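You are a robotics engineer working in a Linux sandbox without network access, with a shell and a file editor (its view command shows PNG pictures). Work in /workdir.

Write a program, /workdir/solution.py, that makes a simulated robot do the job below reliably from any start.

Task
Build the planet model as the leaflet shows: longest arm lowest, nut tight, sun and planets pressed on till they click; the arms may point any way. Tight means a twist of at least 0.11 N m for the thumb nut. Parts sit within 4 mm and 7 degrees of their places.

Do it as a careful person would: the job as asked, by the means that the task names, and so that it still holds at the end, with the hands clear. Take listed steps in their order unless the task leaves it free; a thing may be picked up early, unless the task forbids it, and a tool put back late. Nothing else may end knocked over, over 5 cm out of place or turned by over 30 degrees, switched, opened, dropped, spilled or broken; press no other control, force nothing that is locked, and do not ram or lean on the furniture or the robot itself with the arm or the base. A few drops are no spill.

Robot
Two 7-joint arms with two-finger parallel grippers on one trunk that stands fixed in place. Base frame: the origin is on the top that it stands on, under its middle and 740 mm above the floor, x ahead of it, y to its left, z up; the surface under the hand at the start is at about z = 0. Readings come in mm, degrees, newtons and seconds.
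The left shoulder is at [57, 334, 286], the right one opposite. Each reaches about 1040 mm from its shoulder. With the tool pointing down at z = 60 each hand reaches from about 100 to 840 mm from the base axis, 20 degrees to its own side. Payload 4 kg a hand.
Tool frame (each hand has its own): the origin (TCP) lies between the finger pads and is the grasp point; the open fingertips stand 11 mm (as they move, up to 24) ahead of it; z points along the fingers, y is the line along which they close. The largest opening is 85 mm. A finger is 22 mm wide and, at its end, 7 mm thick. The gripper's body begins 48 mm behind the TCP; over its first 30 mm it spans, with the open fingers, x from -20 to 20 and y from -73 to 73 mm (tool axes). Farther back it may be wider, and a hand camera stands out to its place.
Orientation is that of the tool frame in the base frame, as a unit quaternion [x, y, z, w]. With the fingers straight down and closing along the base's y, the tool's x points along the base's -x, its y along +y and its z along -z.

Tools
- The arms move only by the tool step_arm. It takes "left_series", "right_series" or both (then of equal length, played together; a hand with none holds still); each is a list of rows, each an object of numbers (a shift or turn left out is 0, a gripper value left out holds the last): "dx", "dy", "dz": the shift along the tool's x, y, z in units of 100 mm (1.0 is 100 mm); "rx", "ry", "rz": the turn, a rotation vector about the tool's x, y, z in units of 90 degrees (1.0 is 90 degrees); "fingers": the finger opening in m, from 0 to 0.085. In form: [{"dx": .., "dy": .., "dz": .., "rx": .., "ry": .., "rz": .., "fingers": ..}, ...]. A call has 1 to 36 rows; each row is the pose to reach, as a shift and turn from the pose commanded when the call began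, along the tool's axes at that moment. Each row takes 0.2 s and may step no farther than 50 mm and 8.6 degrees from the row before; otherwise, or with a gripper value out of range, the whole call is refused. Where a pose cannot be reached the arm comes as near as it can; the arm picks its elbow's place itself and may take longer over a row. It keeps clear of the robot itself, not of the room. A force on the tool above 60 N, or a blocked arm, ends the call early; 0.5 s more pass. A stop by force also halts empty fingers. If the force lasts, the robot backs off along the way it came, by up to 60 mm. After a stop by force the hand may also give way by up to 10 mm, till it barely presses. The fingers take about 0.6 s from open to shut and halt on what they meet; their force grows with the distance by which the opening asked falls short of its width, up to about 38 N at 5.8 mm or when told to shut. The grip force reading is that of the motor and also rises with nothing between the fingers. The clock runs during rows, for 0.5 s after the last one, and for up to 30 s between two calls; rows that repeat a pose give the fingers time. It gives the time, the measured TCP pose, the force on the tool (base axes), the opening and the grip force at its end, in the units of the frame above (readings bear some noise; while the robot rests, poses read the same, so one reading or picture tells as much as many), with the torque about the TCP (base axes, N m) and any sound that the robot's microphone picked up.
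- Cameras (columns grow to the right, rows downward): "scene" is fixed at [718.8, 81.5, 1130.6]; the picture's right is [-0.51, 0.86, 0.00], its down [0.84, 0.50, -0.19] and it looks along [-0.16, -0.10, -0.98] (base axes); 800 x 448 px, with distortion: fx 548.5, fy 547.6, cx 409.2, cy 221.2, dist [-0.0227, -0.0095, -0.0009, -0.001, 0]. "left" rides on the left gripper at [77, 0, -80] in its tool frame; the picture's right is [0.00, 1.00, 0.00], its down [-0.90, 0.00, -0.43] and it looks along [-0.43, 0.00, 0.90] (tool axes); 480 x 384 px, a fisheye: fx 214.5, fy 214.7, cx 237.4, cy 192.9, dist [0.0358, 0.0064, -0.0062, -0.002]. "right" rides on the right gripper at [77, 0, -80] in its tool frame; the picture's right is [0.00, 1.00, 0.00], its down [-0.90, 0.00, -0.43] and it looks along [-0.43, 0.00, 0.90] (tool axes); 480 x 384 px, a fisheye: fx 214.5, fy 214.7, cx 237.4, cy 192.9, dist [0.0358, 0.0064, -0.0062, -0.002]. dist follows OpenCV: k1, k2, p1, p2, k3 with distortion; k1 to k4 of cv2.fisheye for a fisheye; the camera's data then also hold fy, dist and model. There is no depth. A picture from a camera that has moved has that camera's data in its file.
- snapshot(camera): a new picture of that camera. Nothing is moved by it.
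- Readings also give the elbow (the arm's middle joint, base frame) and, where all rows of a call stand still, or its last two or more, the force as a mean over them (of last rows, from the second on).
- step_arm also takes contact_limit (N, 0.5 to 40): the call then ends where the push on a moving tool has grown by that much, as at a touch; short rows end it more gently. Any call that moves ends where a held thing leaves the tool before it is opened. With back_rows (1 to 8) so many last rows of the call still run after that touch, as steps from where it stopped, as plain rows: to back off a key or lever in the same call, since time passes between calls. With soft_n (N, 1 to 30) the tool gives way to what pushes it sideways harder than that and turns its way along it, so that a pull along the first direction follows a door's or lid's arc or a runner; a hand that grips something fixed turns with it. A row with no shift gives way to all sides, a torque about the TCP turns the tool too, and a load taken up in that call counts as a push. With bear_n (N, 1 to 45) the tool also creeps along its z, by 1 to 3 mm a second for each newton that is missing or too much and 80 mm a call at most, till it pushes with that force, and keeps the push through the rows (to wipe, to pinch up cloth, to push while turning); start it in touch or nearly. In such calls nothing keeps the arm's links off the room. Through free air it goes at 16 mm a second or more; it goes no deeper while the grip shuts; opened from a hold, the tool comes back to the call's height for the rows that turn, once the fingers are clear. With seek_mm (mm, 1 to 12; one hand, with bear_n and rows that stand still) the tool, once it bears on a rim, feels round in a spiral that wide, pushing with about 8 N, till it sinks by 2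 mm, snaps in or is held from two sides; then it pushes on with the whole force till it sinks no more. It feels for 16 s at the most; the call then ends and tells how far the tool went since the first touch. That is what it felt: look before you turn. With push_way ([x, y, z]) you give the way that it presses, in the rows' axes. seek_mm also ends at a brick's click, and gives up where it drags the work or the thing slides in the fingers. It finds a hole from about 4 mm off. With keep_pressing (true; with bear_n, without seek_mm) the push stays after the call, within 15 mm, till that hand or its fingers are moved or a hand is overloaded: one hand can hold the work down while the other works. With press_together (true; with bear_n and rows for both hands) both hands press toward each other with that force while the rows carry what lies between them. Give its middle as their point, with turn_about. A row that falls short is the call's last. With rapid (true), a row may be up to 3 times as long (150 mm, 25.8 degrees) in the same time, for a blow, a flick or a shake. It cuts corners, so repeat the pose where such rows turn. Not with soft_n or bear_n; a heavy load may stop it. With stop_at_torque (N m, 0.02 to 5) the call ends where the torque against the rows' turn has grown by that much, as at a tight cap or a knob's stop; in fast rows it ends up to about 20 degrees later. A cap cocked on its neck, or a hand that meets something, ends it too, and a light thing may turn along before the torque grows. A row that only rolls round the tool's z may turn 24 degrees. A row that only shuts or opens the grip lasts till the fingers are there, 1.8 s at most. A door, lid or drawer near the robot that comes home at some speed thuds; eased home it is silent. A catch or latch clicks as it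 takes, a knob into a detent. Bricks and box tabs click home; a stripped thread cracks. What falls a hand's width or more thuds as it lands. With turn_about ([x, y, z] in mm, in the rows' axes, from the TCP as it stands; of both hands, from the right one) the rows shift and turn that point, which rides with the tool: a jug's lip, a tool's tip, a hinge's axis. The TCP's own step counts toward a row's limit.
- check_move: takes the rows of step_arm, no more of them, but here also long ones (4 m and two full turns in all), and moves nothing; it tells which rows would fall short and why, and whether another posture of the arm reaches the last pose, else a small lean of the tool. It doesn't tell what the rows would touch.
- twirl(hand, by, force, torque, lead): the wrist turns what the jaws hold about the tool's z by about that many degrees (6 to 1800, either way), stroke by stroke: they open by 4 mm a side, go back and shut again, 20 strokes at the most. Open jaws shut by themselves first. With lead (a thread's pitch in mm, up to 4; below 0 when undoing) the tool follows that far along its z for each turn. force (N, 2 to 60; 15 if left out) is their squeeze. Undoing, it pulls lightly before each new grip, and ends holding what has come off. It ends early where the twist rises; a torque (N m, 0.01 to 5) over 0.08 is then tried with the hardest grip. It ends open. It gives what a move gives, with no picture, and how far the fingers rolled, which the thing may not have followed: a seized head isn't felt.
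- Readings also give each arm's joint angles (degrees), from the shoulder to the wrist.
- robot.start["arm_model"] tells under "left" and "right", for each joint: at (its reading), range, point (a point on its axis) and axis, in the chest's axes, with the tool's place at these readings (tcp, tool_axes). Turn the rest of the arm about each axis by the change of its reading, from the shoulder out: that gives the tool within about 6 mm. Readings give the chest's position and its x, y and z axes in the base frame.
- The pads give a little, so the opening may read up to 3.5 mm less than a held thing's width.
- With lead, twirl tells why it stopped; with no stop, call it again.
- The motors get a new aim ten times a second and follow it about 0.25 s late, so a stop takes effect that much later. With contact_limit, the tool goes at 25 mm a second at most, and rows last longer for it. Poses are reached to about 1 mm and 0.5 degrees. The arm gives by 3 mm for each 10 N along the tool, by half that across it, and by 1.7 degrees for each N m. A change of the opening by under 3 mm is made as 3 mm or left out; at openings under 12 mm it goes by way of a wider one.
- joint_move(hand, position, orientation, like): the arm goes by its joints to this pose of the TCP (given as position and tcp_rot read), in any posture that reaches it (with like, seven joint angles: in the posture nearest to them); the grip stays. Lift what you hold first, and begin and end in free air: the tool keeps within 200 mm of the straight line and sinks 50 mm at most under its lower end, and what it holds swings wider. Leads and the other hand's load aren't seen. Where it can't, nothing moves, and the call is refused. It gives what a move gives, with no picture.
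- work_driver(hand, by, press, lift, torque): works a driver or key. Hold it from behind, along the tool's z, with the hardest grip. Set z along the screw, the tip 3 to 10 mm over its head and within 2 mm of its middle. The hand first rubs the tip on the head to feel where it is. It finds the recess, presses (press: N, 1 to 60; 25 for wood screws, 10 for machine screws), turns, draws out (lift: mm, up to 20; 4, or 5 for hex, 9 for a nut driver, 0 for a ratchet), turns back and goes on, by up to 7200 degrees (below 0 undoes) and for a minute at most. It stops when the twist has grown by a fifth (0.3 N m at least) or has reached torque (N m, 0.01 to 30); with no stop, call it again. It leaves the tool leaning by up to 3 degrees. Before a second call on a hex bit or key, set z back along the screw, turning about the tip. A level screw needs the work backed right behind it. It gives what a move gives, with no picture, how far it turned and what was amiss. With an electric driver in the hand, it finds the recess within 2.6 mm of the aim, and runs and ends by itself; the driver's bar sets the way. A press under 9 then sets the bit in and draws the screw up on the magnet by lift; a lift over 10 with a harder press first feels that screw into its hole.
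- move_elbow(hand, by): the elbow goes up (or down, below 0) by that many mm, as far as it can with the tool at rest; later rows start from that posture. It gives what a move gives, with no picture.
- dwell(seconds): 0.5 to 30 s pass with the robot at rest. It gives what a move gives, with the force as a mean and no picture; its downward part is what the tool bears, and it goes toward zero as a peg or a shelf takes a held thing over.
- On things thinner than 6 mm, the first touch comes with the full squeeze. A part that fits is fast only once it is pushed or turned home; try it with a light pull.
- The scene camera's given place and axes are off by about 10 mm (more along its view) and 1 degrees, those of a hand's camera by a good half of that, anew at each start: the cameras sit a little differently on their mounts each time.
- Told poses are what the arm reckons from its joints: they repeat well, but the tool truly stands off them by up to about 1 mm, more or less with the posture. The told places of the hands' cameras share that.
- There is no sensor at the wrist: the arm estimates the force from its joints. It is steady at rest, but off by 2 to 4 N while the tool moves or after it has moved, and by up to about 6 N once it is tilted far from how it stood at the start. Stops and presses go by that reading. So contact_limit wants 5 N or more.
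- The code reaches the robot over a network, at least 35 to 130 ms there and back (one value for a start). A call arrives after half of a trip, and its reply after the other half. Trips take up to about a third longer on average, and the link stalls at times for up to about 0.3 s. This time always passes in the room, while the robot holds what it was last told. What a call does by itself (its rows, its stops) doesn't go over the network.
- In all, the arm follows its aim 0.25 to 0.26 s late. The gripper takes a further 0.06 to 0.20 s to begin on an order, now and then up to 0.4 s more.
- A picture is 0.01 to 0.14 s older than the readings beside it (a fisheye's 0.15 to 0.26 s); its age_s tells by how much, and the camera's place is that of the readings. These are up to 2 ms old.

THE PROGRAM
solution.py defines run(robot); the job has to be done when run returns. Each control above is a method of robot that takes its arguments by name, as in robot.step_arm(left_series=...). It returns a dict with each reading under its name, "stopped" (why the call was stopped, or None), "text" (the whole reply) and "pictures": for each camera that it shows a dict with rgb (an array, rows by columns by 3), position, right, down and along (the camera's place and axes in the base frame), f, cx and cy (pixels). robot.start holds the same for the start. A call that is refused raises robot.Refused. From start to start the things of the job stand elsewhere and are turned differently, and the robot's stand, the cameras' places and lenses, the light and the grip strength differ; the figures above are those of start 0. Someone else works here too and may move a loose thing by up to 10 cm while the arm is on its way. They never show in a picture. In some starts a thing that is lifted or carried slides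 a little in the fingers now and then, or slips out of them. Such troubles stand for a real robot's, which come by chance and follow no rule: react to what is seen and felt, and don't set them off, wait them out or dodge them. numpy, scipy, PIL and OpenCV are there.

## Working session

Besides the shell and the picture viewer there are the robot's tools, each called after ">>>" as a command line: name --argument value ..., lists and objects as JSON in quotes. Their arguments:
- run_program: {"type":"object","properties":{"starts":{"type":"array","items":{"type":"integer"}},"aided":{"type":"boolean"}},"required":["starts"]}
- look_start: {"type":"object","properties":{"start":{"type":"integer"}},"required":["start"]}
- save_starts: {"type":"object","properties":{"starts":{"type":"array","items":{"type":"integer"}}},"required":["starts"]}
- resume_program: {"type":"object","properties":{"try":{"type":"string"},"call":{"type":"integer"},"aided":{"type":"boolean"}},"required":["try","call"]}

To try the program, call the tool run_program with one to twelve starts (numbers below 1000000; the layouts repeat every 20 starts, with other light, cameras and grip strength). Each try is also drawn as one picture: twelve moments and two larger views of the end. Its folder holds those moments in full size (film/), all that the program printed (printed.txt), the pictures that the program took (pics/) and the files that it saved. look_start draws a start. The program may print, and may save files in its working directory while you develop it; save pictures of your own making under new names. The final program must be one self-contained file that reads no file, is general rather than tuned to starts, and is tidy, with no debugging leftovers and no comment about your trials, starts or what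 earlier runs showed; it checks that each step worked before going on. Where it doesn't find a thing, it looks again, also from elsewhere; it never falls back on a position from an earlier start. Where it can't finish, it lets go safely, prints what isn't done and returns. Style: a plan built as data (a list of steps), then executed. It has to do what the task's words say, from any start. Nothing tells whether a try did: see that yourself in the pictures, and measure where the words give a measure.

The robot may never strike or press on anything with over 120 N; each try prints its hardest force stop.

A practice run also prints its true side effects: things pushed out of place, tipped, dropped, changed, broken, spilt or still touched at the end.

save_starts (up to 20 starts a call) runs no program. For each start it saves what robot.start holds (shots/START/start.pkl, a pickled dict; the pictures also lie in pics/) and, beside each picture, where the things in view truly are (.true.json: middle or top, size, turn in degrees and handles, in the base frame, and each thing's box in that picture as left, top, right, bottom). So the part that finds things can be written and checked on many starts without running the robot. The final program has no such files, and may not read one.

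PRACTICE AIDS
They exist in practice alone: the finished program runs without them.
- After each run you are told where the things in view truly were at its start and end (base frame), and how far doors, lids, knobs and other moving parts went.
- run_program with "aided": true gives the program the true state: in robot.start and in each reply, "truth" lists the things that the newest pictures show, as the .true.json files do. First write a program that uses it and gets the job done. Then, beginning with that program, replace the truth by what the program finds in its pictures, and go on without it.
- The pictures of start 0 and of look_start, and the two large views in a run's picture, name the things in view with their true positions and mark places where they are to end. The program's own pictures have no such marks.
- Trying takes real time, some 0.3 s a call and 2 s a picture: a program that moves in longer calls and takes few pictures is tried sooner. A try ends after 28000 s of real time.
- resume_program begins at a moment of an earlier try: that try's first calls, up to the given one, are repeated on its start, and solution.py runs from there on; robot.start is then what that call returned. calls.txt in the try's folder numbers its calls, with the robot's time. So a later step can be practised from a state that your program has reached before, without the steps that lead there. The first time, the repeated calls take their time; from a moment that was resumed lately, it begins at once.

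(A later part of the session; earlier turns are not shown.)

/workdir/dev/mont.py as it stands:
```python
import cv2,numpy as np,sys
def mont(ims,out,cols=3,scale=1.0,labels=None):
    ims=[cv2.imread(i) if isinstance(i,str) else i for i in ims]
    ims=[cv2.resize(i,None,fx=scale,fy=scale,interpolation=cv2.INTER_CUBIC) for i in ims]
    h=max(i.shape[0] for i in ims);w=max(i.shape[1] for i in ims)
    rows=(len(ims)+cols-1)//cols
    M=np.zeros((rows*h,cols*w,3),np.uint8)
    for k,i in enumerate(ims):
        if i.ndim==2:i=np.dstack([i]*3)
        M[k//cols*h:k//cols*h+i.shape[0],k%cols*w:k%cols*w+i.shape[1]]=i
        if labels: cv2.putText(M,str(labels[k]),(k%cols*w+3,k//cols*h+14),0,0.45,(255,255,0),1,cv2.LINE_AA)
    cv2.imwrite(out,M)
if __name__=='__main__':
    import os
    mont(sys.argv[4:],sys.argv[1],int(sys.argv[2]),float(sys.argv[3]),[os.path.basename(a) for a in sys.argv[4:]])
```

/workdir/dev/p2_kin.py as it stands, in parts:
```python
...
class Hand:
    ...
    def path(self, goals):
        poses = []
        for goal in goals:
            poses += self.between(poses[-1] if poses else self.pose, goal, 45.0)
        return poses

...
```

```bash
cd /workdir; cat > dev/ends.py <<'EOF'
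import sys,glob,cv2,numpy as np
sys.path.insert(0,'/workdir/dev')
from mont import mont
ds=sorted(glob.glob(f'/workdir/runs/{sys.argv[1]}'))[int(sys.argv[2]):int(sys.argv[3])]
ims=[cv2.imread(d+'/film.png')[-400:] for d in ds]
mont(ims,'/tmp/m.png',1,1.0,[d.split('/')[-1] for d in ds])
EOF
python3 dev/ends.py '039_*' 0 4 && echo ok; awk '$1>=1200 && $1<=1400' runs/039_start149/log.txt | cut -c1-260 | grep -v "view \|keys" | head -80
```

```text
ok
1201       #752 l step_ {'left_se': 6} p=[649.6  152.7   93.26] F=[ 0.8 -0.3  0.2] gap=16.8 [] [ 10  60   1  49 -16  81 -84] dr2 wall278
1203       #753 l step_ {'left_se': 7} p=[563.4  118.4  131.26] F=[ 1.2 -0.6 -0.1] gap=16.8 [] [ -3  56 -18  65 -19  78 -35] dr51 wall275
1204       #754 l move_ {'by': 200} p=[563.7  118.3  130.26] F=[ 0.5 -1.3 -0.5] gap=16.8 ['left hand out of reach, approached as far as the arm can: row 1'] [  1  55  -9  66 -26  80 -31] dr25 wall280
1206       #755 l step_ {'left_se': 6} p=[512.6   87.1  186.56] F=[ 1.8 -0.8  1.1] gap=16.8 [] [-12  52 -26  79 -31  75  10] dr81 wall267
1208       #756 l move_ {'by': 200} p=[513.    87.6  186.36] F=[ 1.1 -0.6  1.1] gap=16.8 ['left hand out of reach, approached as far as the arm can: row 1'] [  2  49   0  79 -47  84  22] dr1 wall254
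1210       #757 l step_ {'left_se': 8} p=[481.1   63.2  270.56] F=[1.4 0.3 0.2] gap=16.8 [] [-14  43 -18  97 -60  77  83] dr57 wall243
1211       #758 l step_ {'left_se': 4} p=[479.2   61.7  312.06] F=[1.6 0.  0.5] gap=16.8 [] [-21  41 -24 106 -70  74 116] dr76 wall255
1212   = fit_in_hand Venus v124 -> 0.72 <[-2.2 -0.  21.4] tilt180@60 x@120> (0.0s)
1214       #761 r step_ {'right_s': 5} p=[ 376.4  -390.6   370.04] F=[-0.9  0.  -1.7] gap=85.2 [] [ 13  12  49  89 -22 100  36] dr57 wall274
1215       #762 r move_ {'by': 200} p=[ 376.4  -390.5   369.94] F=[-0.9  0.  -1.8] gap=85.2 ['right hand out of reach, approached as far as the arm can: row 1'] [ 13  12  49  89 -22 100  36] dr57 wall274
1216       #763 r step_ {'right_s': 3} p=[ 387.7  -328.3   342.94] F=[ 0.  -1.4 -2.2] gap=85.2 [] [  9  18  42  92 -31 102  52] dr69 wall302
1218       #764 r move_ {'by': 200} p=[ 387.8  -329.3   342.94] F=[ 0.5 -0.8 -1.8] gap=85.2 ['right hand out of reach, approached as far as the arm can: row 1'] [ -4  16  26  92 -28  99  47] dr39 wall273
1220       #765 r step_ {'right_s': 4} p=[ 397.3  -252.1   321.54] F=[ 0.5  1.3 -2.7] gap=85.2 [] [ -6  22  18  97 -40  99  67] dr37 wall298
1221       #766 r move_ {'by': 200} p=[ 397.4  -252.    321.34] F=[ 0.7  1.5 -2.8] gap=85.2 ['right hand out of reach, approached as far as the arm can: row 1'] [ -6  22  18  97 -40  99  67] dr38 wall299
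1222       #767 r step_ {'right_s': 5} p=[ 407.8  -168.4   306.04] F=[ 0.7  0.6 -1.3] gap=85.2 [] [ -8  31   9 103 -54  97  89] dr24 wall296
1224       #768 r step_ {'right_s': 8} p=[437.8  -74.   273.94] F=[-0.4  0.8 -2.6] gap=85.2 [] [ -9  45  -2 114 -76  90 127] dr8 wall234
1226       #769 r step_ {'right_s': 3} p=[449.6  -49.5  250.14] F=[ 1.2 -0.2 -0.7] gap=85.2 [] [ -8  50  -5 117 -84  87 142] dr21 wall261
1227       #770 r step_ {'right_s': 3} p=[449.5   59.7  249.94] F=[ 0.6  1.1 -2.9] gap=85.2 [] [  3  51 -11 116 -98  79 143] dr45 wall265
1229       #773 r step_ {'right_s': 3} p=[448.9  -49.9  250.34] F=[1.3 1.7 0. ] gap=85.2 [] [ -8  50  -5 118 -85  87 142] dr19 wall260
1229   = find_socket Venus [v125] -> [-0.1  -0.98 -0.17]  (0.0s)
1229   = inspect_socket  Venus -> None <[-2.2 -0.  21.4] tilt180@60 x@120> (0.6s)
1229   = best_goal  Venus [[-5.93 <[518.9  10.5 118.3] tilt0@0 x@0>] [-5.09 <[518.9  10.5 118.3] tilt0@0 x@10>] [-4.26 <[518.9  10.5 118.3] tilt0@0 x@20>] [-3.43 <[518.9  10.5 118.3] tilt0@0 x@30>] [-2.59 <[518.9  10.5 118.3] tilt0@0 x@40>]] -> <[518.9  10.5 1
1229  > aim_ball Venus
1232       #774 r step_ {'right_s': 9} p=[ 412.9  -139.9   301.74] F=[ 0.4  3.4 -0.5] gap=85.2 [] [-10  34   4 106 -59  95  98] dr13 wall284
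1234       #775 r step_ {'right_s': 7} p=[ 396.9  -251.1   320.74] F=[ 0.4  0.6 -1.1] gap=85.2 [] [ -9  22  14  97 -40  98  66] dr29 wall289
1235       #776 r step_ {'right_s': 5} p=[ 384.1  -349.2   350.84] F=[ 0.6  0.4 -0.7] gap=85.2 [] [ -7  14  22  91 -25  98  41] dr29 wall257
1237       #777 r step_ {'right_s': 4} p=[ 363.6  -431.3   394.94] F=[ 0.4  0.7 -1.2] gap=85.2 [] [ -5   6  26  86 -12  98  19] dr18 wall226
1238       #778 r step_ {'right_s': 3} p=[ 337.9  -489.7   439.84] F=[-0.6  0.4 -0.9] gap=85.2 [] [-4  0 27 82  0 98  1] dr2 wall199
1239       #779 l move_ {'by': 200} p=[478.8   62.1  311.66] F=[1.5 0.1 0.8] gap=16.8 ['left hand out of reach, approached as far as the arm can: row 1'] [-16  40 -16 106 -72  79 117] dr52 wall261
1241       #780 l step_ {'left_se': 5} p=[426.6   49.7  229.26] F=[ 0.4 -0.4  0.7] gap=16.8 [] [ -5  40 -14  97 -48  75 121] dr44 wall258
1242       #781 l move_ {'by': 200} p=[426.5   49.3  229.66] F=[ 0.6 -0.5  1.2] gap=16.8 ['left hand out of reach, approached as far as the arm can: row 1'] [ -5  40 -14  97 -48  75 121] dr44 wall258
1244       #782 l step_ {'left_se': 6} p=[445.3   75.4  160.36] F=[ 1.2 -1.1 -0.4] gap=16.8 [] [ 10  40 -10  87 -21  70 129] dr28 wall261
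1246       #783 l step_ {'left_se': 6} p=[546.7   71.3  161.06] F=[ 0.4 -0.2 -0.5] gap=16.8 [] [ 24  40  -7  76   5  64 138] dr19 wall258
1249       #786 l step_ {'left_se': 3} p=[564.6  -37.1  162.56] F=[ 0.6  0.1 -0.2] gap=16.8 [] [ 34  50  -6  56   5  74 132] dr13 wall260
1251       #789 l step_ {'left_se': 2} p=[516.8   10.9  163.06] F=[-0.5 -0.1 -0.3] gap=16.4 [] [ 31  41  -7  75   5  65 132] dr18 wall256
1252   = fit_in_hand Venus v128 -> 0.71 <[-2.1 -0.  21.5] tilt180@60 x@120> (0.0s)
1252   = measure_post  [v126 v127 v128] -> 0.77 [466.61  -0.03   0.  ] (0.1s)
1252       quality 0.72 <[519.3  12.7 116. ] tilt0@120 x@12>
1252   = measure_pin  Venus [v126 v127 v128] -> [519.27  12.65 115.99]  (0.1s)
1252   = aim_ball  Venus <[518.9  10.5 118.3] tilt0@0 x@70> -> [519.27  12.65 115.99]  (0.6s)
1253       #792 l step_ {'left_se': 1} p=[516.4   12.2  147.16] F=[-1.1  0.   1.7] gap=16.4 [] [ 31  42  -7  75   5  64 132] dr18 wall249
1254       #793 l step_ {'left_se': 2} p=[517.6   12.5  148.56] F=[0.9 1.4 2.5] gap=16.4 [] [ 31  42  -7  76   5  63 132] dr18 wall250
1255       #794 l step_ {'left_se': 2} p=[517.1   12.3  148.16] F=[0.9 1.6 3.3] gap=16.4 [] [ 31  42  -7  76   5  63 132] dr18 wall250
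1257       #795 l step_ {'left_se': 11, 'contact': 6} p=[517.7   11.8  148.06] F=[0.2 0.5 2.5] gap=16.4 ['stopped in row 4 (left hand): the force on the tool changed by as much as was asked; the commanded p'] [ 31  42  -7  75   5  63 132] dr19 wall250
1258       #796 l step_ {'left_se': 4, 'bear_n': 9, 'push_wa': 3, 'soft_n': 3} p=[518.2   11.4  147.26] F=[0.  1.7 9.4] gap=16.4 [] [ 31  42  -7  76   6  63 131] dr19 wall250
1263       #797 l step_ {'left_se': 4, 'bear_n': 9, 'push_wa': 3, 'seek_mm': 3} p=[513.6   11.9  149.06] F=[-1.2  0.9  2.1] gap=0.0 ['the left tool went since the first touch: [-4.7, 0.3, 1.7]', 'heard: snap', 'stopped in row 4 (left hand): it sank and bears a
1263 PRINT   Venus slipped out of the fingers
1265       #799 l step_ {'left_se': 2} p=[513.9   12.1  197.96] F=[-0.2  0.2  0.6] gap=0.0 ['stopped in row 2 (left hand): the held thing left the tool; the commanded pose is now the measured o'] [ 30  38  -8  73   6  68 131] dr21 wall268
1265 PRINT   the left hand did not get there: stopped in row 2 (left hand): the held thing left the tool; the commanded pose is now the measured one
1267  > measure_arms 
1269       #801 l step_ {'left_se': 7} p=[541.6  172.1  274.86] F=[-0.1 -0.8  0. ] gap=0.0 [] [ 20  28   3  76  -1  76 101] dr7 wall307
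1272       #802 l step_ {'left_se': 7} p=[509.1  319.5  341.46] F=[0.2 0.3 0.4] gap=0.0 [] [14 19 18 78 -6 84 70] dr28 wall334
1273       #803 l step_ {'left_se': 6} p=[442.2  419.4  391.76] F=[0.5 0.1 1.3] gap=0.0 [] [ 8 11 28 80 -5 90 41] dr30 wall349
1275       #804 l step_ {'left_se': 6} p=[353.   482.8  434.76] F=[ 0.8 -0.4 -0.4] gap=0.0 [] [ 5  2 35 82 -1 97  7] dr9 wall356
1276       #805 l step_ {'left_se': 1} p=[337.9  488.8  440.26] F=[ 0.3 -0.9  1.2] gap=0.0 [] [ 5  0 35 82  0 98  0] dr3 wall357
1279       #806 r step_ {'right_s': 7} p=[ 480.8  -304.2   347.74] F=[ 0.5 -1.1 -1.7] gap=85.2 [] [12 15 11 82 -3 84  7] dr16 wall289
1280       #807 r step_ {'right_s': 6} p=[473.1  -70.5  251.54] F=[1.4 0.1 0.1] gap=85.2 [] [31 27 -2 81  1 72  6] dr4 wall310
1284       #810 r step_ {'right_s': 3} p=[400.1   21.4  253.34] F=[ 0.6 -1.1 -0.7] gap=85.2 [] [44 27 -4 81  2 72 -9] dr8 wall311
1285   = measure_post  [v129 v130] -> 1.30 [465.44   0.54   0.  ] (0.0s)
1285   = measure_arms  -> None [176, -156, 156, -123, -172, 116, 14, -85] (0.6s)
1285  > confirm Venus
1288       #813 r step_ {'right_s': 9} p=[ 464.5  -306.1   366.74] F=[ 0.  -1.5 -1.5] gap=85.2 [] [13 12 13 82 -3 86  0] dr16 wall276
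1290       #814 r step_ {'right_s': 7} p=[ 336.7  -490.4   439.44] F=[ 1.5  0.5 -1.2] gap=85.2 [] [-4  0 27 82 -1 98  1] dr3 wall200
1294       #815 l step_ {'left_se': 13} p=[521.6  126.6  243.16] F=[-0.5 -1.2 -0.2] gap=84.8 [] [33 30 15 80 -8 72 13] dr34 wall301
1295       #816 l step_ {'left_se': 1} p=[515.7   88.3  225.16] F=[ 0.8  0.3 -0.8] gap=84.8 [] [36 32 13 79 -8 70 13] dr31 wall292
1296       quality 0.64 <[517.9  12.6 118.9] tilt0@95 x@0>
1296   = confirm  Venus -> None  (0.2s)
1296   = is_on  Venus -> True  (0.8s)
1296 PRINT done: press Venus on
1296 STEP 13 press Earth on after call 818
1296   = is_on  Earth -> False  (0.0s)
1296  > pick Earth
1296  > locate Earth
1296   = choose_grasp  Earth -> [7.89 left <[474.3 360.6  25.4] tilt180@0 x@75> 18.60]  (0.0s)
1299       #819 l step_ {'left_se': 6} p=[532.   173.5  167.96] F=[-0.6 -0.1 -1.7] gap=84.8 [] [ 33  34  23  89 -14  60 -15] dr59 wall284
1300       #820 l move_ {'by': 200} p=[532.7  173.7  168.36] F=[-0.1 -0.1 -1.5] gap=84.8 ['left hand out of reach, approached as far as the arm can: row 1'] [ 25  33  11  88  -7  60 -22] dr27 wall288
1302       #821 l step_ {'left_se': 6} p=[523.1  260.6  115.06] F=[ 0.4 -0.4  0.8] gap=84.8 [] [ 22  35  21  99 -16  50 -47] dr58 wall280
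1303       #822 l step_ {'left_se': 3} p=[509.7  300.5   91.16] F=[ 0.4 -0.6  0.5] gap=84.8 [] [ 21  36  26 104 -22  45 -59] dr75 wall274
1306       #825 l move_ {'by': 200} p=[509.8  300.2   91.36] F=[ 0.5 -0.7  0.8] gap=84.8 ['left hand out of reach, approached as far as the arm can: row 1'] [ 15  35  17 103 -14  44 -65] dr50 wall279
1307       #826 l step_ {'left_se': 5} p=[509.1  300.    91.36] F=[-0.2  1.  -0.2] gap=84.8 [] [ 22  36  28 104 -23  45 -95] dr81 wall274
```

View /workdir/runs/039_start149/film.png

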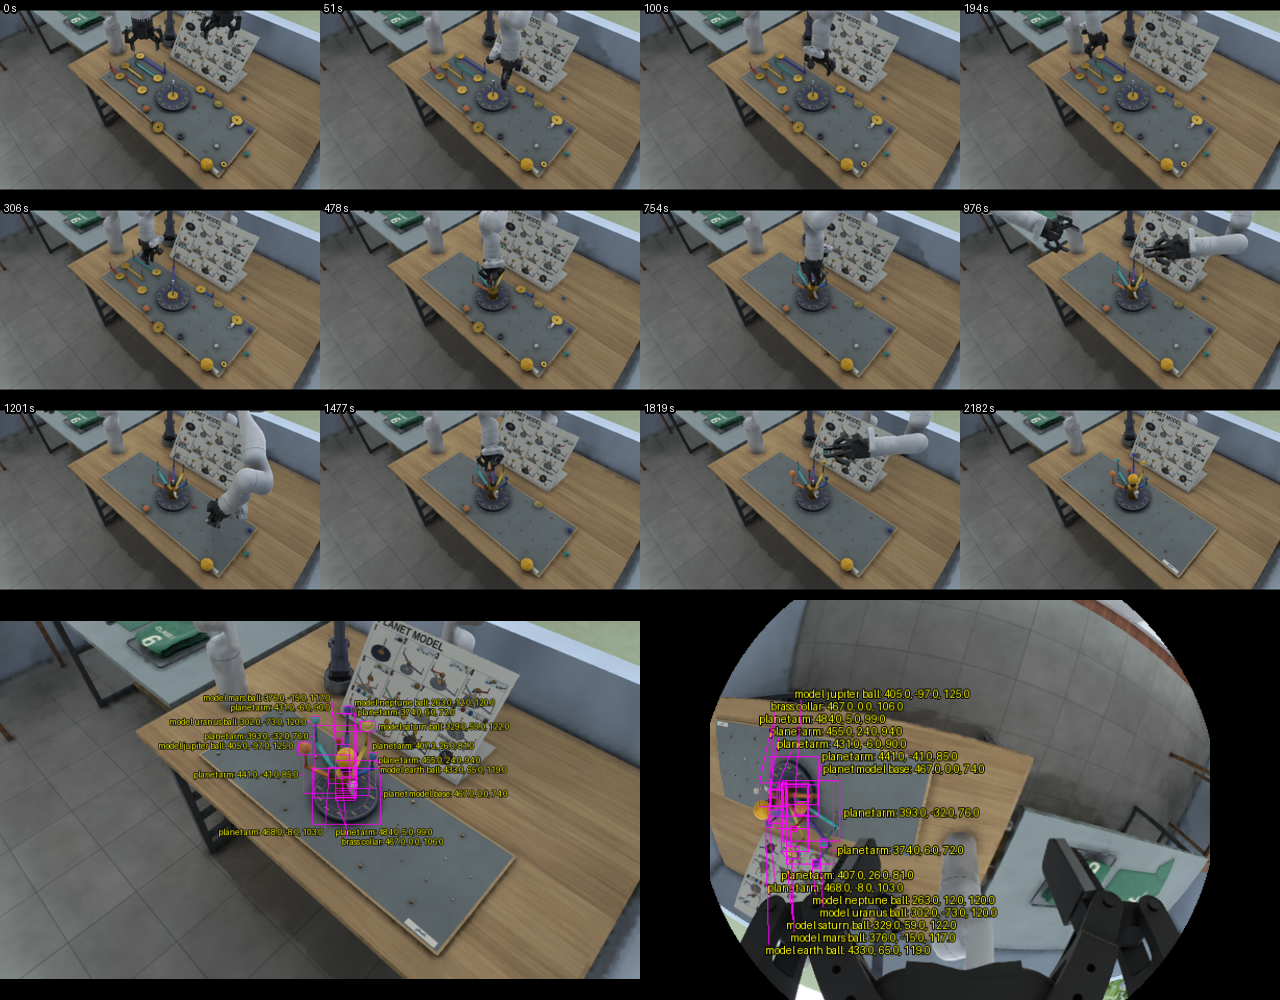

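```bash
cd /workdir; cat > dev/ends.py <<'EOF'
import sys,glob,cv2,numpy as np,os
sys.path.insert(0,'/workdir/dev')
from mont import mont
ds=sorted(glob.glob(f'/workdir/runs/{sys.argv[1]}'))
ims=[]
for d in ds:
    im=cv2.imread(sorted(glob.glob(d+'/film/11_*.png'))[0])
    h,w=im.shape[:2]
    hsv=cv2.cvtColor(im,cv2.COLOR_BGR2HSV)
    m=((hsv[...,0]>12)&(hsv[...,0]<28)&(hsv[...,1]>170)&(hsv[...,2]>120)).astype(np.float32)
    m=cv2.blur(m,(17,17));y,x=np.unravel_index(m.argmax(),m.shape)
    x=int(np.clip(x,110,w-110));y=int(np.clip(y,100,h-100))
    ims.append(im[y-100:y+100,x-110:x+110])
mont(ims,'/tmp/m.png',4,2.0,[d.split('/')[-1] for d in ds])
EOF
python3 dev/ends.py '039_*' && echo ok
```

```text
ok
```

View /tmp/m.png

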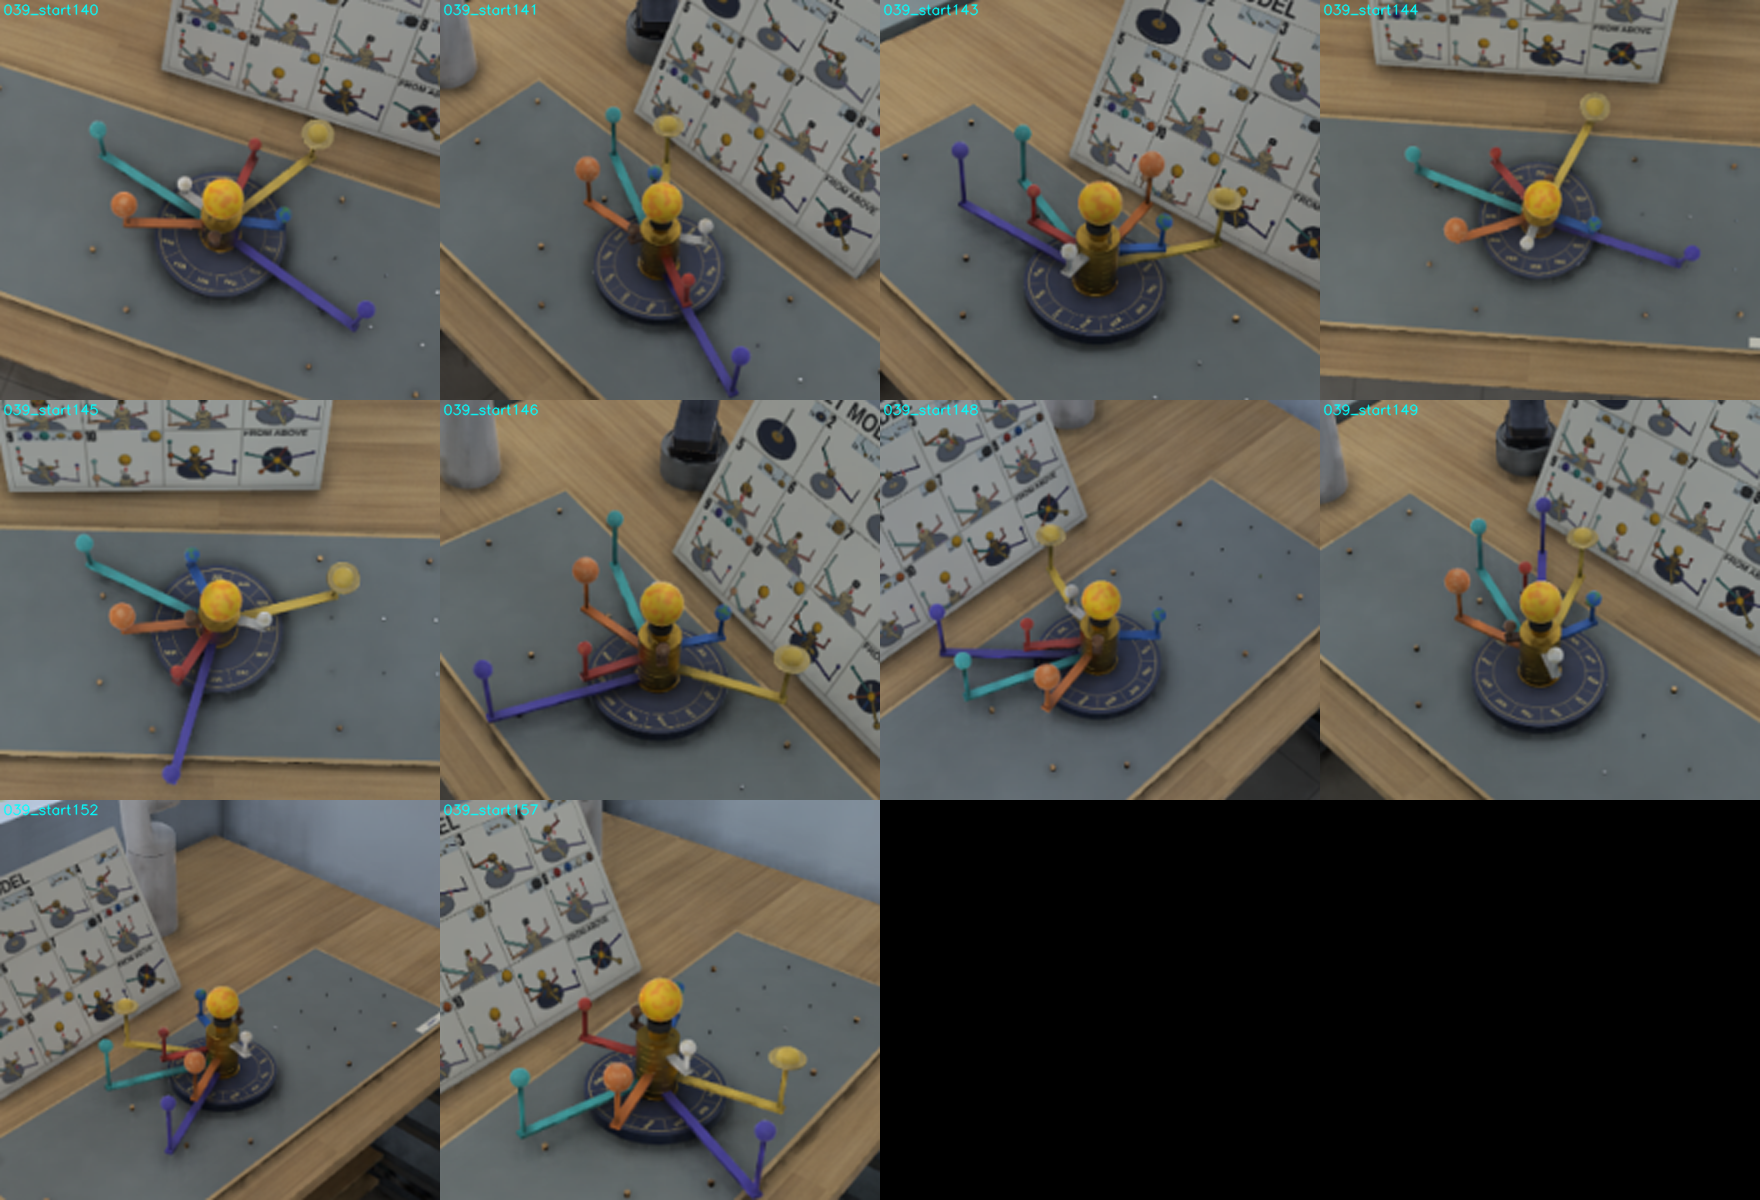

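```bash
cd /workdir/dev; cat lg.sh; ./lg.sh 039_start152 215 345 f | cut -c1-250 | head -120
```

```text
#!/bin/bash
# lg.sh run from to [full]
f=$(ls -d /workdir/runs/$1/ | head -1)log.txt
awk -v a=${2:-0} -v b=${3:-99999} '$1+0>=a && $1+0<=b' $f | sed -e 's/\[\[.*\]\]//' -e "s/{'[lr][a-z_]*': /{/" -e 's/  */ /g' | if [ -z "$4" ]; then grep -v " #\| view "; else cat; fi | cut -c1-${W:-220}
216 #149 r step_ {10} p=[498.9 37.1 173.41] F=[ 0.2 -0.7 -0.8] gap=12.1 [] [41 42 3 69 -3 69 74] dr8 wall248
217 view 36
217 = fit_in_hand Neptune arm v36 -> 0.79 <[46.7 -0.1 19.3] tilt178@-8 x@-180> (0.0s)
217 = measure_post [v36] -> 0.39 [479.95 80.15 0. ] (0.0s)
218 #152 r step_ {1} p=[498.2 36.2 164.51] F=[ 0.3 -0.3 -0.7] gap=12.1 [] [40 42 2 71 -4 67 75] dr7 wall248
224 keys {'stopped in row 30 (right hand)': 'the force on the tool changed by as much as was asked; the c'}
224 #153 r step_ {30, 'contact': 7} p=[498.4 35.7 51.71] F=[-0.2 -0.5 1.7] gap=12.1 ['stopped in row 30 (right hand): the force on the tool changed by as much as was asked; the commanded'] [40 50 3 78 -5 52 76] dr8 wall2
224 = thread_on Neptune arm <[480.2 80.5 32.6] tilt0@0 x@-68> -> None (0.4s)
226 #154 r step_ {4} p=[498.4 35.9 51.61] F=[0.3 0. 1.2] gap=16.4 [] [40 50 3 78 -5 52 76] dr8 wall261
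227 #155 r step_ {1} p=[498.4 36. 51.61] F=[0.2 0.1 1.2] gap=22.2 [] [40 50 3 78 -5 52 76] dr8 wall261
228 #156 r step_ {2} p=[498.4 36.1 96.71] F=[0.6 0.1 0.5] gap=22.2 [] [40 46 2 76 -4 57 76] dr6 wall243
228 > confirm Neptune arm
229 view 37
229 = shows_at Neptune arm [v37] <[479.9 80.2 32.6] tilt0@0 x@-68> -> True (0.0s)
229 = confirm Neptune arm right -> None (0.0s)
229 PRINT done: put the Neptune arm on the post
229 STEP 1 put the Uranus arm on the post after call 158
229 = is_on Uranus arm -> False (0.0s)
229 > pick Uranus arm
229 > locate Uranus arm
229 = choose_grasp Uranus arm -> [55.65 right <[ 439.1 -150.6 35.3] tilt156@97 x@89> 12.00] (0.1s)
230 #159 r step_ {3} p=[507.1 -70.6 95.21] F=[1.3 1.6 0. ] gap=84.6 [] [ 28 41 -3 89 2 50 103] dr8 wall255
231 view 38
233 #162 r step_ {6} p=[ 387.4 -118.1 95.41] F=[0. 0.1 0.7] gap=84.6 [] [ 39 28 8 115 -6 36 63] dr22 wall306
234 view 39
234 search Uranus arm scores 0.75 q 0.81 <[437.2 -70.4 12.7] tilt1@-156 x@-90>
234 = locate Uranus arm -> [v38 v39] <[437.2 -70.4 12.7] tilt1@-156 x@-90> (0.5s)
234 = choose_grasp Uranus arm -> [58.09 right <[ 436.9 -150.4 35.9] tilt156@88 x@91> 12.00] (0.1s)
236 #165 r step_ {4} p=[ 436.5 -167.9 76.71] F=[-0.4 1.4 -0.6] gap=28.1 [] [ -8 35 -18 119 -32 27 112] dr53 wall183
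237 view 40
238 #168 r step_ {1} p=[ 435.7 -158.9 55.01] F=[-0.1 -0.5 0.3] gap=28.1 [] [ -8 38 -19 120 -33 23 113] dr63 wall179
240 #169 r step_ {6, 'contact': 7} p=[ 436.8 -150.1 35.31] F=[-0.8 -1.1 -0.1] gap=28.1 [] [ -7 42 -21 120 -34 19 114] dr73 wall179
241 #170 r step_ {1} p=[ 436.3 -149.9 36.01] F=[0.2 0.4 0.8] gap=28.1 [] [ -7 42 -21 120 -34 19 114] dr71 wall182
242 #171 r step_ {1} p=[ 436.5 -150. 35.91] F=[0.3 0.6 0.9] gap=12.1 [] [ -7 42 -21 120 -34 19 114] dr71 wall182
242 #172 r step_ {1} p=[ 436.1 -150.6 81.21] F=[ 0.6 0. -1.9] gap=12.1 [] [ -4 34 -16 119 -33 27 110] dr49 wall198
242 = pick Uranus arm -> None <[63.9 0.5 53.2] tilt157@-3 x@-180>12.1 (0.7s)
244 view 41
244 = fit_in_hand Uranus arm v41 -> 0.76 <[62.5 0.7 53.5] tilt155@-2 x@-180> (0.1s)
244 = best_goal Uranus arm -> <[479.9 80.2 41.6] tilt0@0 x@-108> (0.0s)
244 > thread_on Uranus arm
247 #175 r step_ {9} p=[455.9 4.5 178.01] F=[-0.6 0.4 -1.3] gap=12.1 [] [ 24 26 -8 106 -25 33 61] dr20 wall289
248 view 42
248 = fit_in_hand Uranus arm v42 -> 0.80 <[62.2 0.7 54. ] tilt155@-1 x@-179> (0.0s)
248 = measure_post [v42] -> 0.29 [479.97 80.45 0. ] (0.0s)
249 #178 r step_ {1} p=[456. 4.7 169.21] F=[-1. 1.3 -0.4] gap=12.1 [] [ 23 26 -9 107 -26 30 62] dr22 wall289
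251 keys {'stopped in row 8 (right hand)': 'the force on the tool changed by as much as was asked; the c'}
251 #179 r step_ {27, 'contact': 7} p=[455.8 4.3 144.91] F=[0.5 0.3 2.7] gap=12.1 ['stopped in row 8 (right hand): the force on the tool changed by as much as was asked; the commanded '] [ 23 29 -10 109 -28 26 65] dr24 w
252 keys {'stopped in row 3 (right hand)': 'the force on the tool changed by as much as was asked; the c'}
252 #180 r step_ {21, 'contact': 9} p=[455.9 4.4 144.31] F=[0.5 0.4 2. ] gap=12.1 ['stopped in row 3 (right hand): the force on the tool changed by as much as was asked; the commanded '] [ 23 29 -10 109 -29 25 66] dr26 w
253 #181 r step_ {21, 'contact': 9} p=[455.9 4.5 144.31] F=[0.4 0.4 2. ] gap=12.1 ['stopped in row 3 (right hand): the force on the tool changed by as much as was asked; the commanded '] [ 23 29 -10 109 -28 26 65] dr25 w
255 #182 r step_ {21, 'contact': 9} p=[455.9 4.5 144.41] F=[-0.2 0.2 1.8] gap=12.1 ['stopped in row 3 (right hand): the force on the tool changed by as much as was asked; the commanded '] [ 23 29 -10 109 -28 26 65] dr26 
255 #183 r step_ {1} p=[455.5 5.1 176.51] F=[ 0.4 -0.4 -1.4] gap=12.1 [] [ 24 26 -8 107 -26 31 62] dr19 wall288
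255 > set_down Uranus arm
255 = choose_grasp Uranus arm -> [8.66 right <[ 430.5 -220.8 33. ] tilt180@-66 x@113> 12.00] (0.1s)
258 #184 r step_ {7} p=[ 459.7 -190.4 151.01] F=[0.8 0.4 0.1] gap=12.1 [] [ -3 29 -11 104 -20 52 109] dr26 wall202
259 #185 r step_ {4} p=[ 443.1 -250.8 49.41] F=[0.8 1.5 0.2] gap=12.1 [] [-15 43 -14 107 -18 44 132] dr49 wall138
260 #186 r step_ {1} p=[ 443.6 -250.4 40.41] F=[-0.5 0.3 0.4] gap=12.1 [] [-14 44 -13 108 -20 43 133] dr43 wall144
261 #187 r step_ {4, 'contact': 6} p=[ 443.3 -250.2 35.51] F=[ 0.6 1.4 -1.6] gap=12.1 [] [-14 44 -13 108 -20 43 133] dr44 wall143
263 #188 r step_ {4} p=[ 443.2 -250.2 35.41] F=[0.6 1. 0.1] gap=16.4 [] [-14 44 -13 108 -20 43 133] dr44 wall143
264 #189 r step_ {1} p=[ 443.2 -250.2 35.31] F=[0.6 1. 0.1] gap=28.5 [] [-14 44 -13 108 -20 43 133] dr44 wall143
265 #190 r step_ {1} p=[ 443.8 -250.5 80.91] F=[ 0.9 0.7 -0.4] gap=28.5 [] [-14 39 -13 107 -19 49 130] dr40 wall151
265 = set_down Uranus arm -> None <[ 412.2 -177.4 12.7] tilt0@109 x@-67> (0.6s)
265 PRINT Uranus arm caught on the post, 81 mm above its place
269 #193 r step_ {3} p=[ 443. -249.8 190.21] F=[1.2 0.7 1.3] gap=28.5 [] [-15 28 -14 100 -18 65 124] dr32 wall165
269 = is_on Uranus arm -> False (0.0s)
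269 > pick Uranus arm
269 > locate Uranus arm
269 = choose_grasp Uranus arm -> [3.48 right <[ 430.5 -220.6 33.4] tilt180@-71 x@113> 12.00] (0.1s)
271 #194 r step_ {5} p=[ 477. -202.3 94.91] F=[ 0.9 -0.3 1.5] gap=85.0 [] [ 14 33 -4 105 3 42 94] dr11 wall271
272 view 43
273 #197 r step_ {3} p=[ 384.7 -241.6 95.61] F=[ 1.6 -1. -0.2] gap=85.0 [] [ 13 24 -3 124 2 32 96] dr7 wall252
274 view 44
274 search Uranus arm scores 0.73 q 0.73 <[ 411.1 -176.5 13.1] tilt1@-162 x@-66>
274 = locate Uranus arm -> [v43 v44] <[ 411.1 -176.5 13.1] tilt1@-162 x@-66> (0.5s)
274 = choose_grasp Uranus arm -> [3.08 right <[ 429.7 -219.6 33.6] tilt179@18 x@114> 12.00] (0.0s)
276 #200 r step_ {2} p=[ 429.2 -219.8 78.51] F=[-0.3 -0.2 0.7] gap=28.5 [] [ 14 30 -3 117 3 32 94] dr8 wall266
277 view 45
278 #203 r step_ {1} p=[ 429.8 -219. 55.01] F=[0.8 0.1 0.5] gap=28.5 [] [ 14 33 -3 118 3 28 94] dr9 wall271
280 #204 r step_ {6, 'contact': 7} p=[ 429.3 -219.6 33.31] F=[0.1 0. 0.8] gap=28.5 [] [ 14 36 -3 118 4 25 94] dr9 wall276
280 #205 r step_ {1} p=[ 429.5 -219.6 33.51] F=[0.1 0.1 0.9] gap=28.5 [] [ 14 36 -3 118 4 25 94] dr9 wall276
281 #206 r step_ {1} p=[ 429.5 -219.5 33.51] F=[0.4 0.2 0.9] gap=12.1 [] [ 14 36 -3 118 4 25 94] dr9 wall276
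282 #207 r step_ {1} p=[ 429.8 -219.8 78.41] F=[ 1.9 -0.7 -0.2] gap=12.1 [] [ 15 30 -2 117 2 33 95] dr7 wall267
282 = pick Uranus arm -> None <[46.8 0.1 20.5] tilt180@44 x@-180>12.1 (0.7s)
283 view 46
283 = fit_in_hand Uranus arm v46 -> 0.79 <[46.1 0. 20.4] tilt179@14 x@-180> (0.0s)
283 = best_goal Uranus arm -> <[480. 80.4 41.6] tilt0@0 x@-116> (0.0s)
283 > thread_on Uranus arm
287 #210 r step_ {11} p=[460.3 39.1 174.01] F=[ 0.5 -0.7 0.2] gap=12.1 [] [47 37 7 79 -5 63 25] dr19 wall270
288 view 47
288 = fit_in_hand Uranus arm v47 -> 0.82 <[46.4 0.1 20.3] tilt177@15 x@-180> (0.0s)
288 = measure_post [v47] -> 0.30 [480.2 80.25 0. ] (0.0s)
289 #213 r step_ {1} p=[459.5 37.5 165.41] F=[ 0.4 -0.1 -0.4] gap=12.1 [] [46 37 7 81 -5 60 26] dr18 wall272
291 keys {'stopped in row 10 (right hand)': 'the force on the tool changed by as much as was asked; the c'}
291 #214 r step_ {27, 'contact': 7} p=[459.4 37.1 134.41] F=[-0.2 -1. 0.2] gap=12.1 ['stopped in row 10 (right hand): the force on the tool changed by as much as was asked; the commanded'] [46 39 6 84 -5 55 26] dr17 wall
292 #215 r step_ {20, 'contact': 9} p=[460.1 37.1 133.31] F=[-0.4 -0.6 -1.4] gap=12.1 ['stopped in row 3 (right hand): the force on the tool changed by as much as was asked; the commanded '] [46 39 6 84 -5 54 26] dr17 wa
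294 keys {'stopped in row 5 (right hand)': 'the force on the tool changed by as much as was asked; the c'}
294 #216 r step_ {19, 'contact': 9} p=[459.4 37.3 123.71] F=[-0.1 -0.4 3.3] gap=12.1 ['stopped in row 5 (right hand): the force on the tool changed by as much as was asked; the commanded '] [46 40 6 85 -5 53 26] dr16 wal
295 #217 r step_ {17, 'contact': 9} p=[459.4 37.3 123.51] F=[1. 0.3 1.4] gap=12.1 ['stopped in row 3 (right hand): the force on the tool changed by as much as was asked; the commanded '] [46 40 6 85 -5 53 26] dr16 wall26
296 #218 r step_ {2} p=[459.6 36.9 172.41] F=[ 0.5 0.1 -1.2] gap=12.1 [] [46 36 6 81 -4 60 26] dr14 wall275
296 > set_down Uranus arm
296 = choose_grasp Uranus arm -> [9.83 right <[ 402.1 -225.8 33. ] tilt180@-178 x@16> 12.00] (0.1s)
299 #219 r step_ {11} p=[ 401. -225.9 48.21] F=[ 0.9 0.1 -0.8] gap=12.1 [] [ 27 32 13 125 -16 23 16] dr37 wall294
300 #220 r step_ {1} p=[ 400.8 -226.1 38.71] F=[1.2 0.1 1.1] gap=12.1 [] [ 26 33 12 126 -17 21 16] dr36 wall288
302 #221 r step_ {4, 'contact': 6} p=[ 401.1 -225.7 34.41] F=[-0.7 -2. 3.7] gap=12.1 [] [ 26 34 12 126 -17 20 16] dr35 wall285
303 #222 r step_ {4} p=[ 401.5 -225.1 33.11] F=[ 0.4 -0.9 1.8] gap=16.4 [] [ 26 34 11 126 -17 19 17] dr33 wall285
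304 #223 r step_ {1} p=[ 401.5 -225.1 33.11] F=[ 0.5 -0.9 1.7] gap=28.5 [] [ 26 34 11 126 -17 19 17] dr33 wall285
305 #224 r step_ {2} p=[ 400.8 -224.7 78.31] F=[-0.8 0. -0.8] gap=28.5 [] [ 29 27 15 124 -14 27 14] dr38 wall307
305 = set_down Uranus arm -> None <[ 446.3 -212.4 13.3] tilt1@36 x@-164> (0.6s)
305 PRINT Uranus arm caught on the post, 64 mm above its place
310 #227 r step_ {3} p=[ 401.3 -225.4 188.51] F=[0.8 0.2 0.4] gap=28.5 [] [ 36 14 23 116 -7 49 7] dr32 wall274
312 #228 r step_ {8} p=[ 367.8 -412.6 439.71] F=[1.1 0.5 0.1] gap=28.5 [] [20 0 35 82 0 97 0] dr1 wall214
312 = is_on Uranus arm -> False (0.0s)
312 > pick Uranus arm
312 > locate Uranus arm
312 = choose_grasp Uranus arm -> [9.45 right <[ 401.4 -225.6 34.3] tilt179@-144 x@16> 12.00] (0.1s)
314 #229 r step_ {10} p=[ 413.8 -274.1 95.51] F=[0.5 0.4 0.4] gap=84.6 [] [ 24 26 21 121 -16 36 24] dr51 wall292
315 view 48
317 #232 r step_ {3} p=[ 385.2 -177.9 96.01] F=[ 1.4 -1.5 0.5] gap=84.6 [] [ 41 26 22 121 -16 36 8] dr54 wall312
318 view 49
318 search Uranus arm scores 0.78 q 0.76 <[ 446.6 -211. 12.9] tilt0@121 x@-163>
```

```bash
cd /workdir/dev; ./lg.sh 039_start148 385 560 | cut -c1-200; ./lg.sh 039_start148 412 428 f | cut -c1-200; echo; ./lg.sh 039_start145 515 600 | cut -c1-200
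```

```text
387 > confirm Mars arm
388 = shows_at Mars arm [v61] <[479.8 -20.2 68.9] tilt0@0 x@-128> -> True (0.0s)
388 = confirm Mars arm right -> None (0.0s)
388 PRINT done: put the Mars arm on the post
388 STEP 5 put the Earth arm on the post after call 274
388 = is_on Earth arm -> False (0.0s)
388 > pick Earth arm
388 > locate Earth arm
388 = choose_grasp Earth arm -> [10.03 left <[379. 160.8 34.5] tilt179@7 x@-90> 12.00] (0.0s)
401 search Earth arm scores 0.78 q 0.81 <[379.2 114.2 12.9] tilt0@86 x@90>
401 = locate Earth arm -> [v62 v63] <[379.2 114.2 12.9] tilt0@86 x@90> (0.6s)
401 = choose_grasp Earth arm -> [3.83 left <[379.4 161.4 33. ] tilt180@-94 x@-90> 12.00] (0.0s)
410 = pick Earth arm -> None <[46.8 0.2 20.6] tilt180@-161 x@180>11.9 (0.7s)
411 = fit_in_hand Earth arm v65 -> 0.84 <[46.4 0.1 20.2] tilt179@10 x@180> (0.0s)
411 = best_goal Earth arm -> <[479.8 -20.2 78. ] tilt0@0 x@124> (0.0s)
411 > thread_on Earth arm
415 = fit_in_hand Earth arm v66 -> 0.81 <[46.4 0.2 20.2] tilt178@18 x@180> (0.0s)
415 = measure_post [v66] -> 1.20 [480.05 -21.39 0. ] (0.0s)
420 keys {'stopped in row 9 (left hand)': 'the force on the tool changed by as much as was asked; the c'}
421 keys {'stopped in row 3 (left hand)': 'the force on the tool changed by as much as was asked; the c'}
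425 > set_down Earth arm
425 = choose_grasp Earth arm -> [7.53 left <[468.1 255.1 33. ] tilt180@152 x@-10> 12.00] (0.0s)
431 keys {'stopped in row 4 (left hand)': 'the force on the tool changed by as much as was asked; the c'}
434 = set_down Earth arm -> None <[514. 247. 17.3] tilt0@-10 x@170> (0.5s)
434 PRINT Earth arm caught on the post, 37 mm above its place
439 = is_on Earth arm -> False (0.0s)
439 > pick Earth arm
439 > locate Earth arm
439 = choose_grasp Earth arm -> [1.34 left <[467.7 255.3 37.9] tilt180@170 x@-10> 12.00] (0.0s)
445 search Earth arm scores 0.86 q 0.81 <[514.3 246.4 13.3] tilt1@-166 x@169>
445 = locate Earth arm -> [v67 v68] <[514.3 246.4 13.3] tilt1@-166 x@169> (0.5s)
445 = choose_grasp Earth arm -> [1.80 left <[468. 255. 33.4] tilt179@14 x@-11> 12.00] (0.0s)
459 PRINT the fingers shut to 15 mm instead of holding Earth arm
469 = is_on Earth arm -> False (0.0s)
469 > pick Earth arm
469 > locate Earth arm
469 = choose_grasp Earth arm -> [32.74 left <[467.9 255. 33.4] tilt179@35 x@-11> 12.00] (0.0s)
475 search Earth arm scores 0.84 q 0.78 <[514.1 246.3 13.1] tilt0@120 x@169>
475 = locate Earth arm -> [v70 v71] <[514.1 246.3 13.1] tilt0@120 x@169> (0.5s)
475 = choose_grasp Earth arm -> [26.66 left <[467.9 255.5 33.4] tilt180@-60 x@-11> 12.00] (0.0s)
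489 PRINT the fingers shut to 15 mm instead of holding Earth arm
493 = is_on Earth arm -> False (0.0s)
493 > pick Earth arm
493 > locate Earth arm
493 = choose_grasp Earth arm -> [46.24 left <[512.8 250.5 32. ] tilt168@-71 x@109> 50.00] (0.2s)
504 search Earth arm scores 0.79 q 0.80 <[514.2 246.3 13.4] tilt1@172 x@169>
504 = locate Earth arm -> [v73 v74] <[514.2 246.3 13.4] tilt1@172 x@169> (0.6s)
504 = choose_grasp Earth arm -> [43.07 left <[516.3 242.8 32.3] tilt169@121 x@124> 50.00] (0.1s)
513 = pick Earth arm -> None <[ 0.1 0. 20. ] tilt168@-1 x@-46>50.2 (0.8s)
514 = fit_in_hand Earth arm v76 -> 0.77 <[ 0. -0.2 20.2] tilt165@-1 x@-47> (0.0s)
514 = best_goal Earth arm -> <[480.1 -21.4 78. ] tilt0@0 x@48> (0.0s)
514 > thread_on Earth arm
523 = fit_in_hand Earth arm v77 -> 0.79 <[ 0. 0.1 20. ] tilt166@1 x@-47> (0.0s)
523 = measure_post [v77] -> 0.25 [479.85 -21.25 0. ] (0.0s)
530 = thread_on Earth arm <[480.1 -21.4 78. ] tilt0@0 x@48> -> None (0.3s)
534 > confirm Earth arm
535 = shows_at Earth arm [v78] <[479.9 -21.2 78. ] tilt0@0 x@48> -> True (0.0s)
535 = confirm Earth arm left -> None (0.0s)
535 PRINT done: put the Earth arm on the post
535 STEP 6 put the Venus arm on the post after call 388
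535 = is_on Venus arm -> False (0.0s)
535 > pick Venus arm
535 > locate Venus arm
535 = choose_grasp Venus arm -> [29.26 right <[327.2 287.8 28.3] tilt171@-4 x@-139> 50.00] (0.1s)
414 #295 l step_ {9} p=[453.9 19.3 174.17] F=[-1.5 1.3 -1.1] gap=11.9 [] [38 32 0 88 -1 59 19] dr1 wall291
415 view 66
415 = fit_in_hand Earth arm v66 -> 0.81 <[46.4 0.2 20.2] tilt178@18 x@180> (0.0s)
415 = measure_post [v66] -> 1.20 [480.05 -21.39 0. ] (0.0s)
416 #298 l step_ {1} p=[454. 18.3 164.77] F=[-0.1 1.1 -0.2] gap=11.9 [] [37 33 0 89 -1 56 19] dr1 wall290
417 #299 l step_ {2} p=[454.3 18.4 166.07] F=[ 2.2 0. -0.6] gap=11.9 [] [37 33 0 89 -1 57 19] dr1 wall290
418 #300 l step_ {2} p=[453.9 17.7 164.97] F=[ 1.4 0.3 -1. ] gap=11.9 [] [37 33 0 89 -1 56 19] dr1 wall290
420 keys {'stopped in row 9 (left hand)': 'the force on the tool changed by as much as was asked; the c'}
420 #301 l step_ {18, 'contact': 7} p=[453.9 18.6 136.07] F=[-0.1 2.2 0.3] gap=11.9 ['stopped in row 9 (left hand): the force on the tool changed by as much as was asked; the commanded p'] [37 35 0 92
421 keys {'stopped in row 3 (left hand)': 'the force on the tool changed by as much as was asked; the c'}
421 #302 l step_ {11, 'contact': 9} p=[453.9 18.5 134.97] F=[ 0.6 1.6 -0.8] gap=11.9 ['stopped in row 3 (left hand): the force on the tool changed by as much as was asked; the commanded p'] [37 35 -1 
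422 #303 l step_ {11, 'contact': 9} p=[454.2 18.3 134.67] F=[-0.4 1.7 -1.8] gap=11.9 ['stopped in row 3 (left hand): the force on the tool changed by as much as was asked; the commanded p'] [37 35 -1 
424 #304 l step_ {11, 'contact': 9} p=[453.7 18.5 133.77] F=[-0.7 -0.4 -2. ] gap=11.9 ['stopped in row 3 (left hand): the force on the tool changed by as much as was asked; the commanded p'] [37 35 -1
425 #305 l step_ {1} p=[453.9 17.1 172.77] F=[ 1.7 2.3 -1.2] gap=11.9 [] [37 32 -1 88 -1 58 19] dr3 wall291
425 > set_down Earth arm
425 = choose_grasp Earth arm -> [7.53 left <[468.1 255.1 33. ] tilt180@152 x@-10> 12.00] (0.0s)
428 #306 l step_ {11} p=[467.3 255.5 49.07] F=[2.4 1.1 0.2] gap=11.9 [] [ 17 36 10 114 -13 30 12] dr30 wall277

518 keys {'stopped in row 16 (left hand)': 'the force on the tool changed by as much as was asked; the c'}
518 = thread_on Venus arm <[466. 70.5 87.2] tilt0@0 x@32> -> None (0.4s)
522 > confirm Venus arm
523 = shows_at Venus arm [v69] <[465.7 70.7 87.2] tilt0@0 x@32> -> True (0.0s)
523 = confirm Venus arm left -> None (0.0s)
523 PRINT done: put the Venus arm on the post
523 STEP 7 put the Mercury arm on the post after call 374
523 = is_on Mercury arm -> False (0.0s)
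523 > pick Mercury arm
523 > locate Mercury arm
523 = choose_grasp Mercury arm -> [18.14 right <[ 491.9 -128.1 31.3] tilt178@19 x@-29> 50.00] (0.0s)
535 search Mercury arm scores 0.40 0.35 0.34 q 0.55 0.54 0.63 <[ 493.1 -127.9 13.9] tilt1@-74 x@-108>
535 = locate Mercury arm -> [v70 v71] <[ 493.1 -127.9 13.9] tilt1@-74 x@-108> (0.5s)
535 = choose_grasp Mercury arm -> [13.90 right <[ 493.2 -128.2 31. ] tilt179@106 x@-108> 50.00] (0.1s)
547 keys {'stopped in row 1 (right hand)': 'the held thing left the tool; the commanded pose is now the '}
549 PRINT the fingers shut to 0 mm instead of holding Mercury arm
554 = is_on Mercury arm -> False (0.0s)
554 > pick Mercury arm
554 > locate Mercury arm
554 = choose_grasp Mercury arm -> [16.92 right <[ 493.1 -128. 31. ] tilt179@102 x@-138> 50.00] (0.1s)
562 search Mercury arm scores 0.40 0.39 0.33 q 0.51 0.59 0.52 <[ 509.4 -132.5 12.2] tilt12@-56 x@-33>
562 = locate Mercury arm -> [v73 v74] <[ 509.4 -132.5 12.2] tilt12@-56 x@-33> (0.9s)
562 = choose_grasp Mercury arm -> [19.11 right <[ 511.4 -135.4 28.9] tilt168@124 x@-17> 50.00] (0.1s)
577 = pick Mercury arm -> None <[-0. -0. 16.7] tilt178@8 x@15>49.6 (1.1s)
578 = fit_in_hand Mercury arm v76 -> 0.76 <[ 0.1 0.1 16.7] tilt178@-9 x@14> (0.0s)
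578 = best_goal Mercury arm -> <[465.7 70.7 96.2] tilt0@0 x@-124> (0.0s)
578 > thread_on Mercury arm
586 = fit_in_hand Mercury arm v77 -> 0.77 <[ 0.2 0.2 17.2] tilt176@-10 x@14> (0.0s)
586 = measure_post [v77] -> 1.18 [466.81 71.02 0. ] (0.0s)
591 = thread_on Mercury arm <[465.7 70.7 96.2] tilt0@0 x@-124> -> None (0.2s)
594 > confirm Mercury arm
596 = shows_at Mercury arm [v78] <[466.8 71. 96.2] tilt0@0 x@-124> -> True (0.0s)
596 = confirm Mercury arm right -> None (0.0s)
596 PRINT done: put the Mercury arm on the post
596 STEP 8 put the collar on the post after call 428
596 = is_on collar -> False (0.0s)
596 > pick collar
596 > locate collar
596 = choose_grasp collar -> [22.22 left <[760. 234.4 33.4] tilt170@34 x@-146> 21.60] (0.7s)
```

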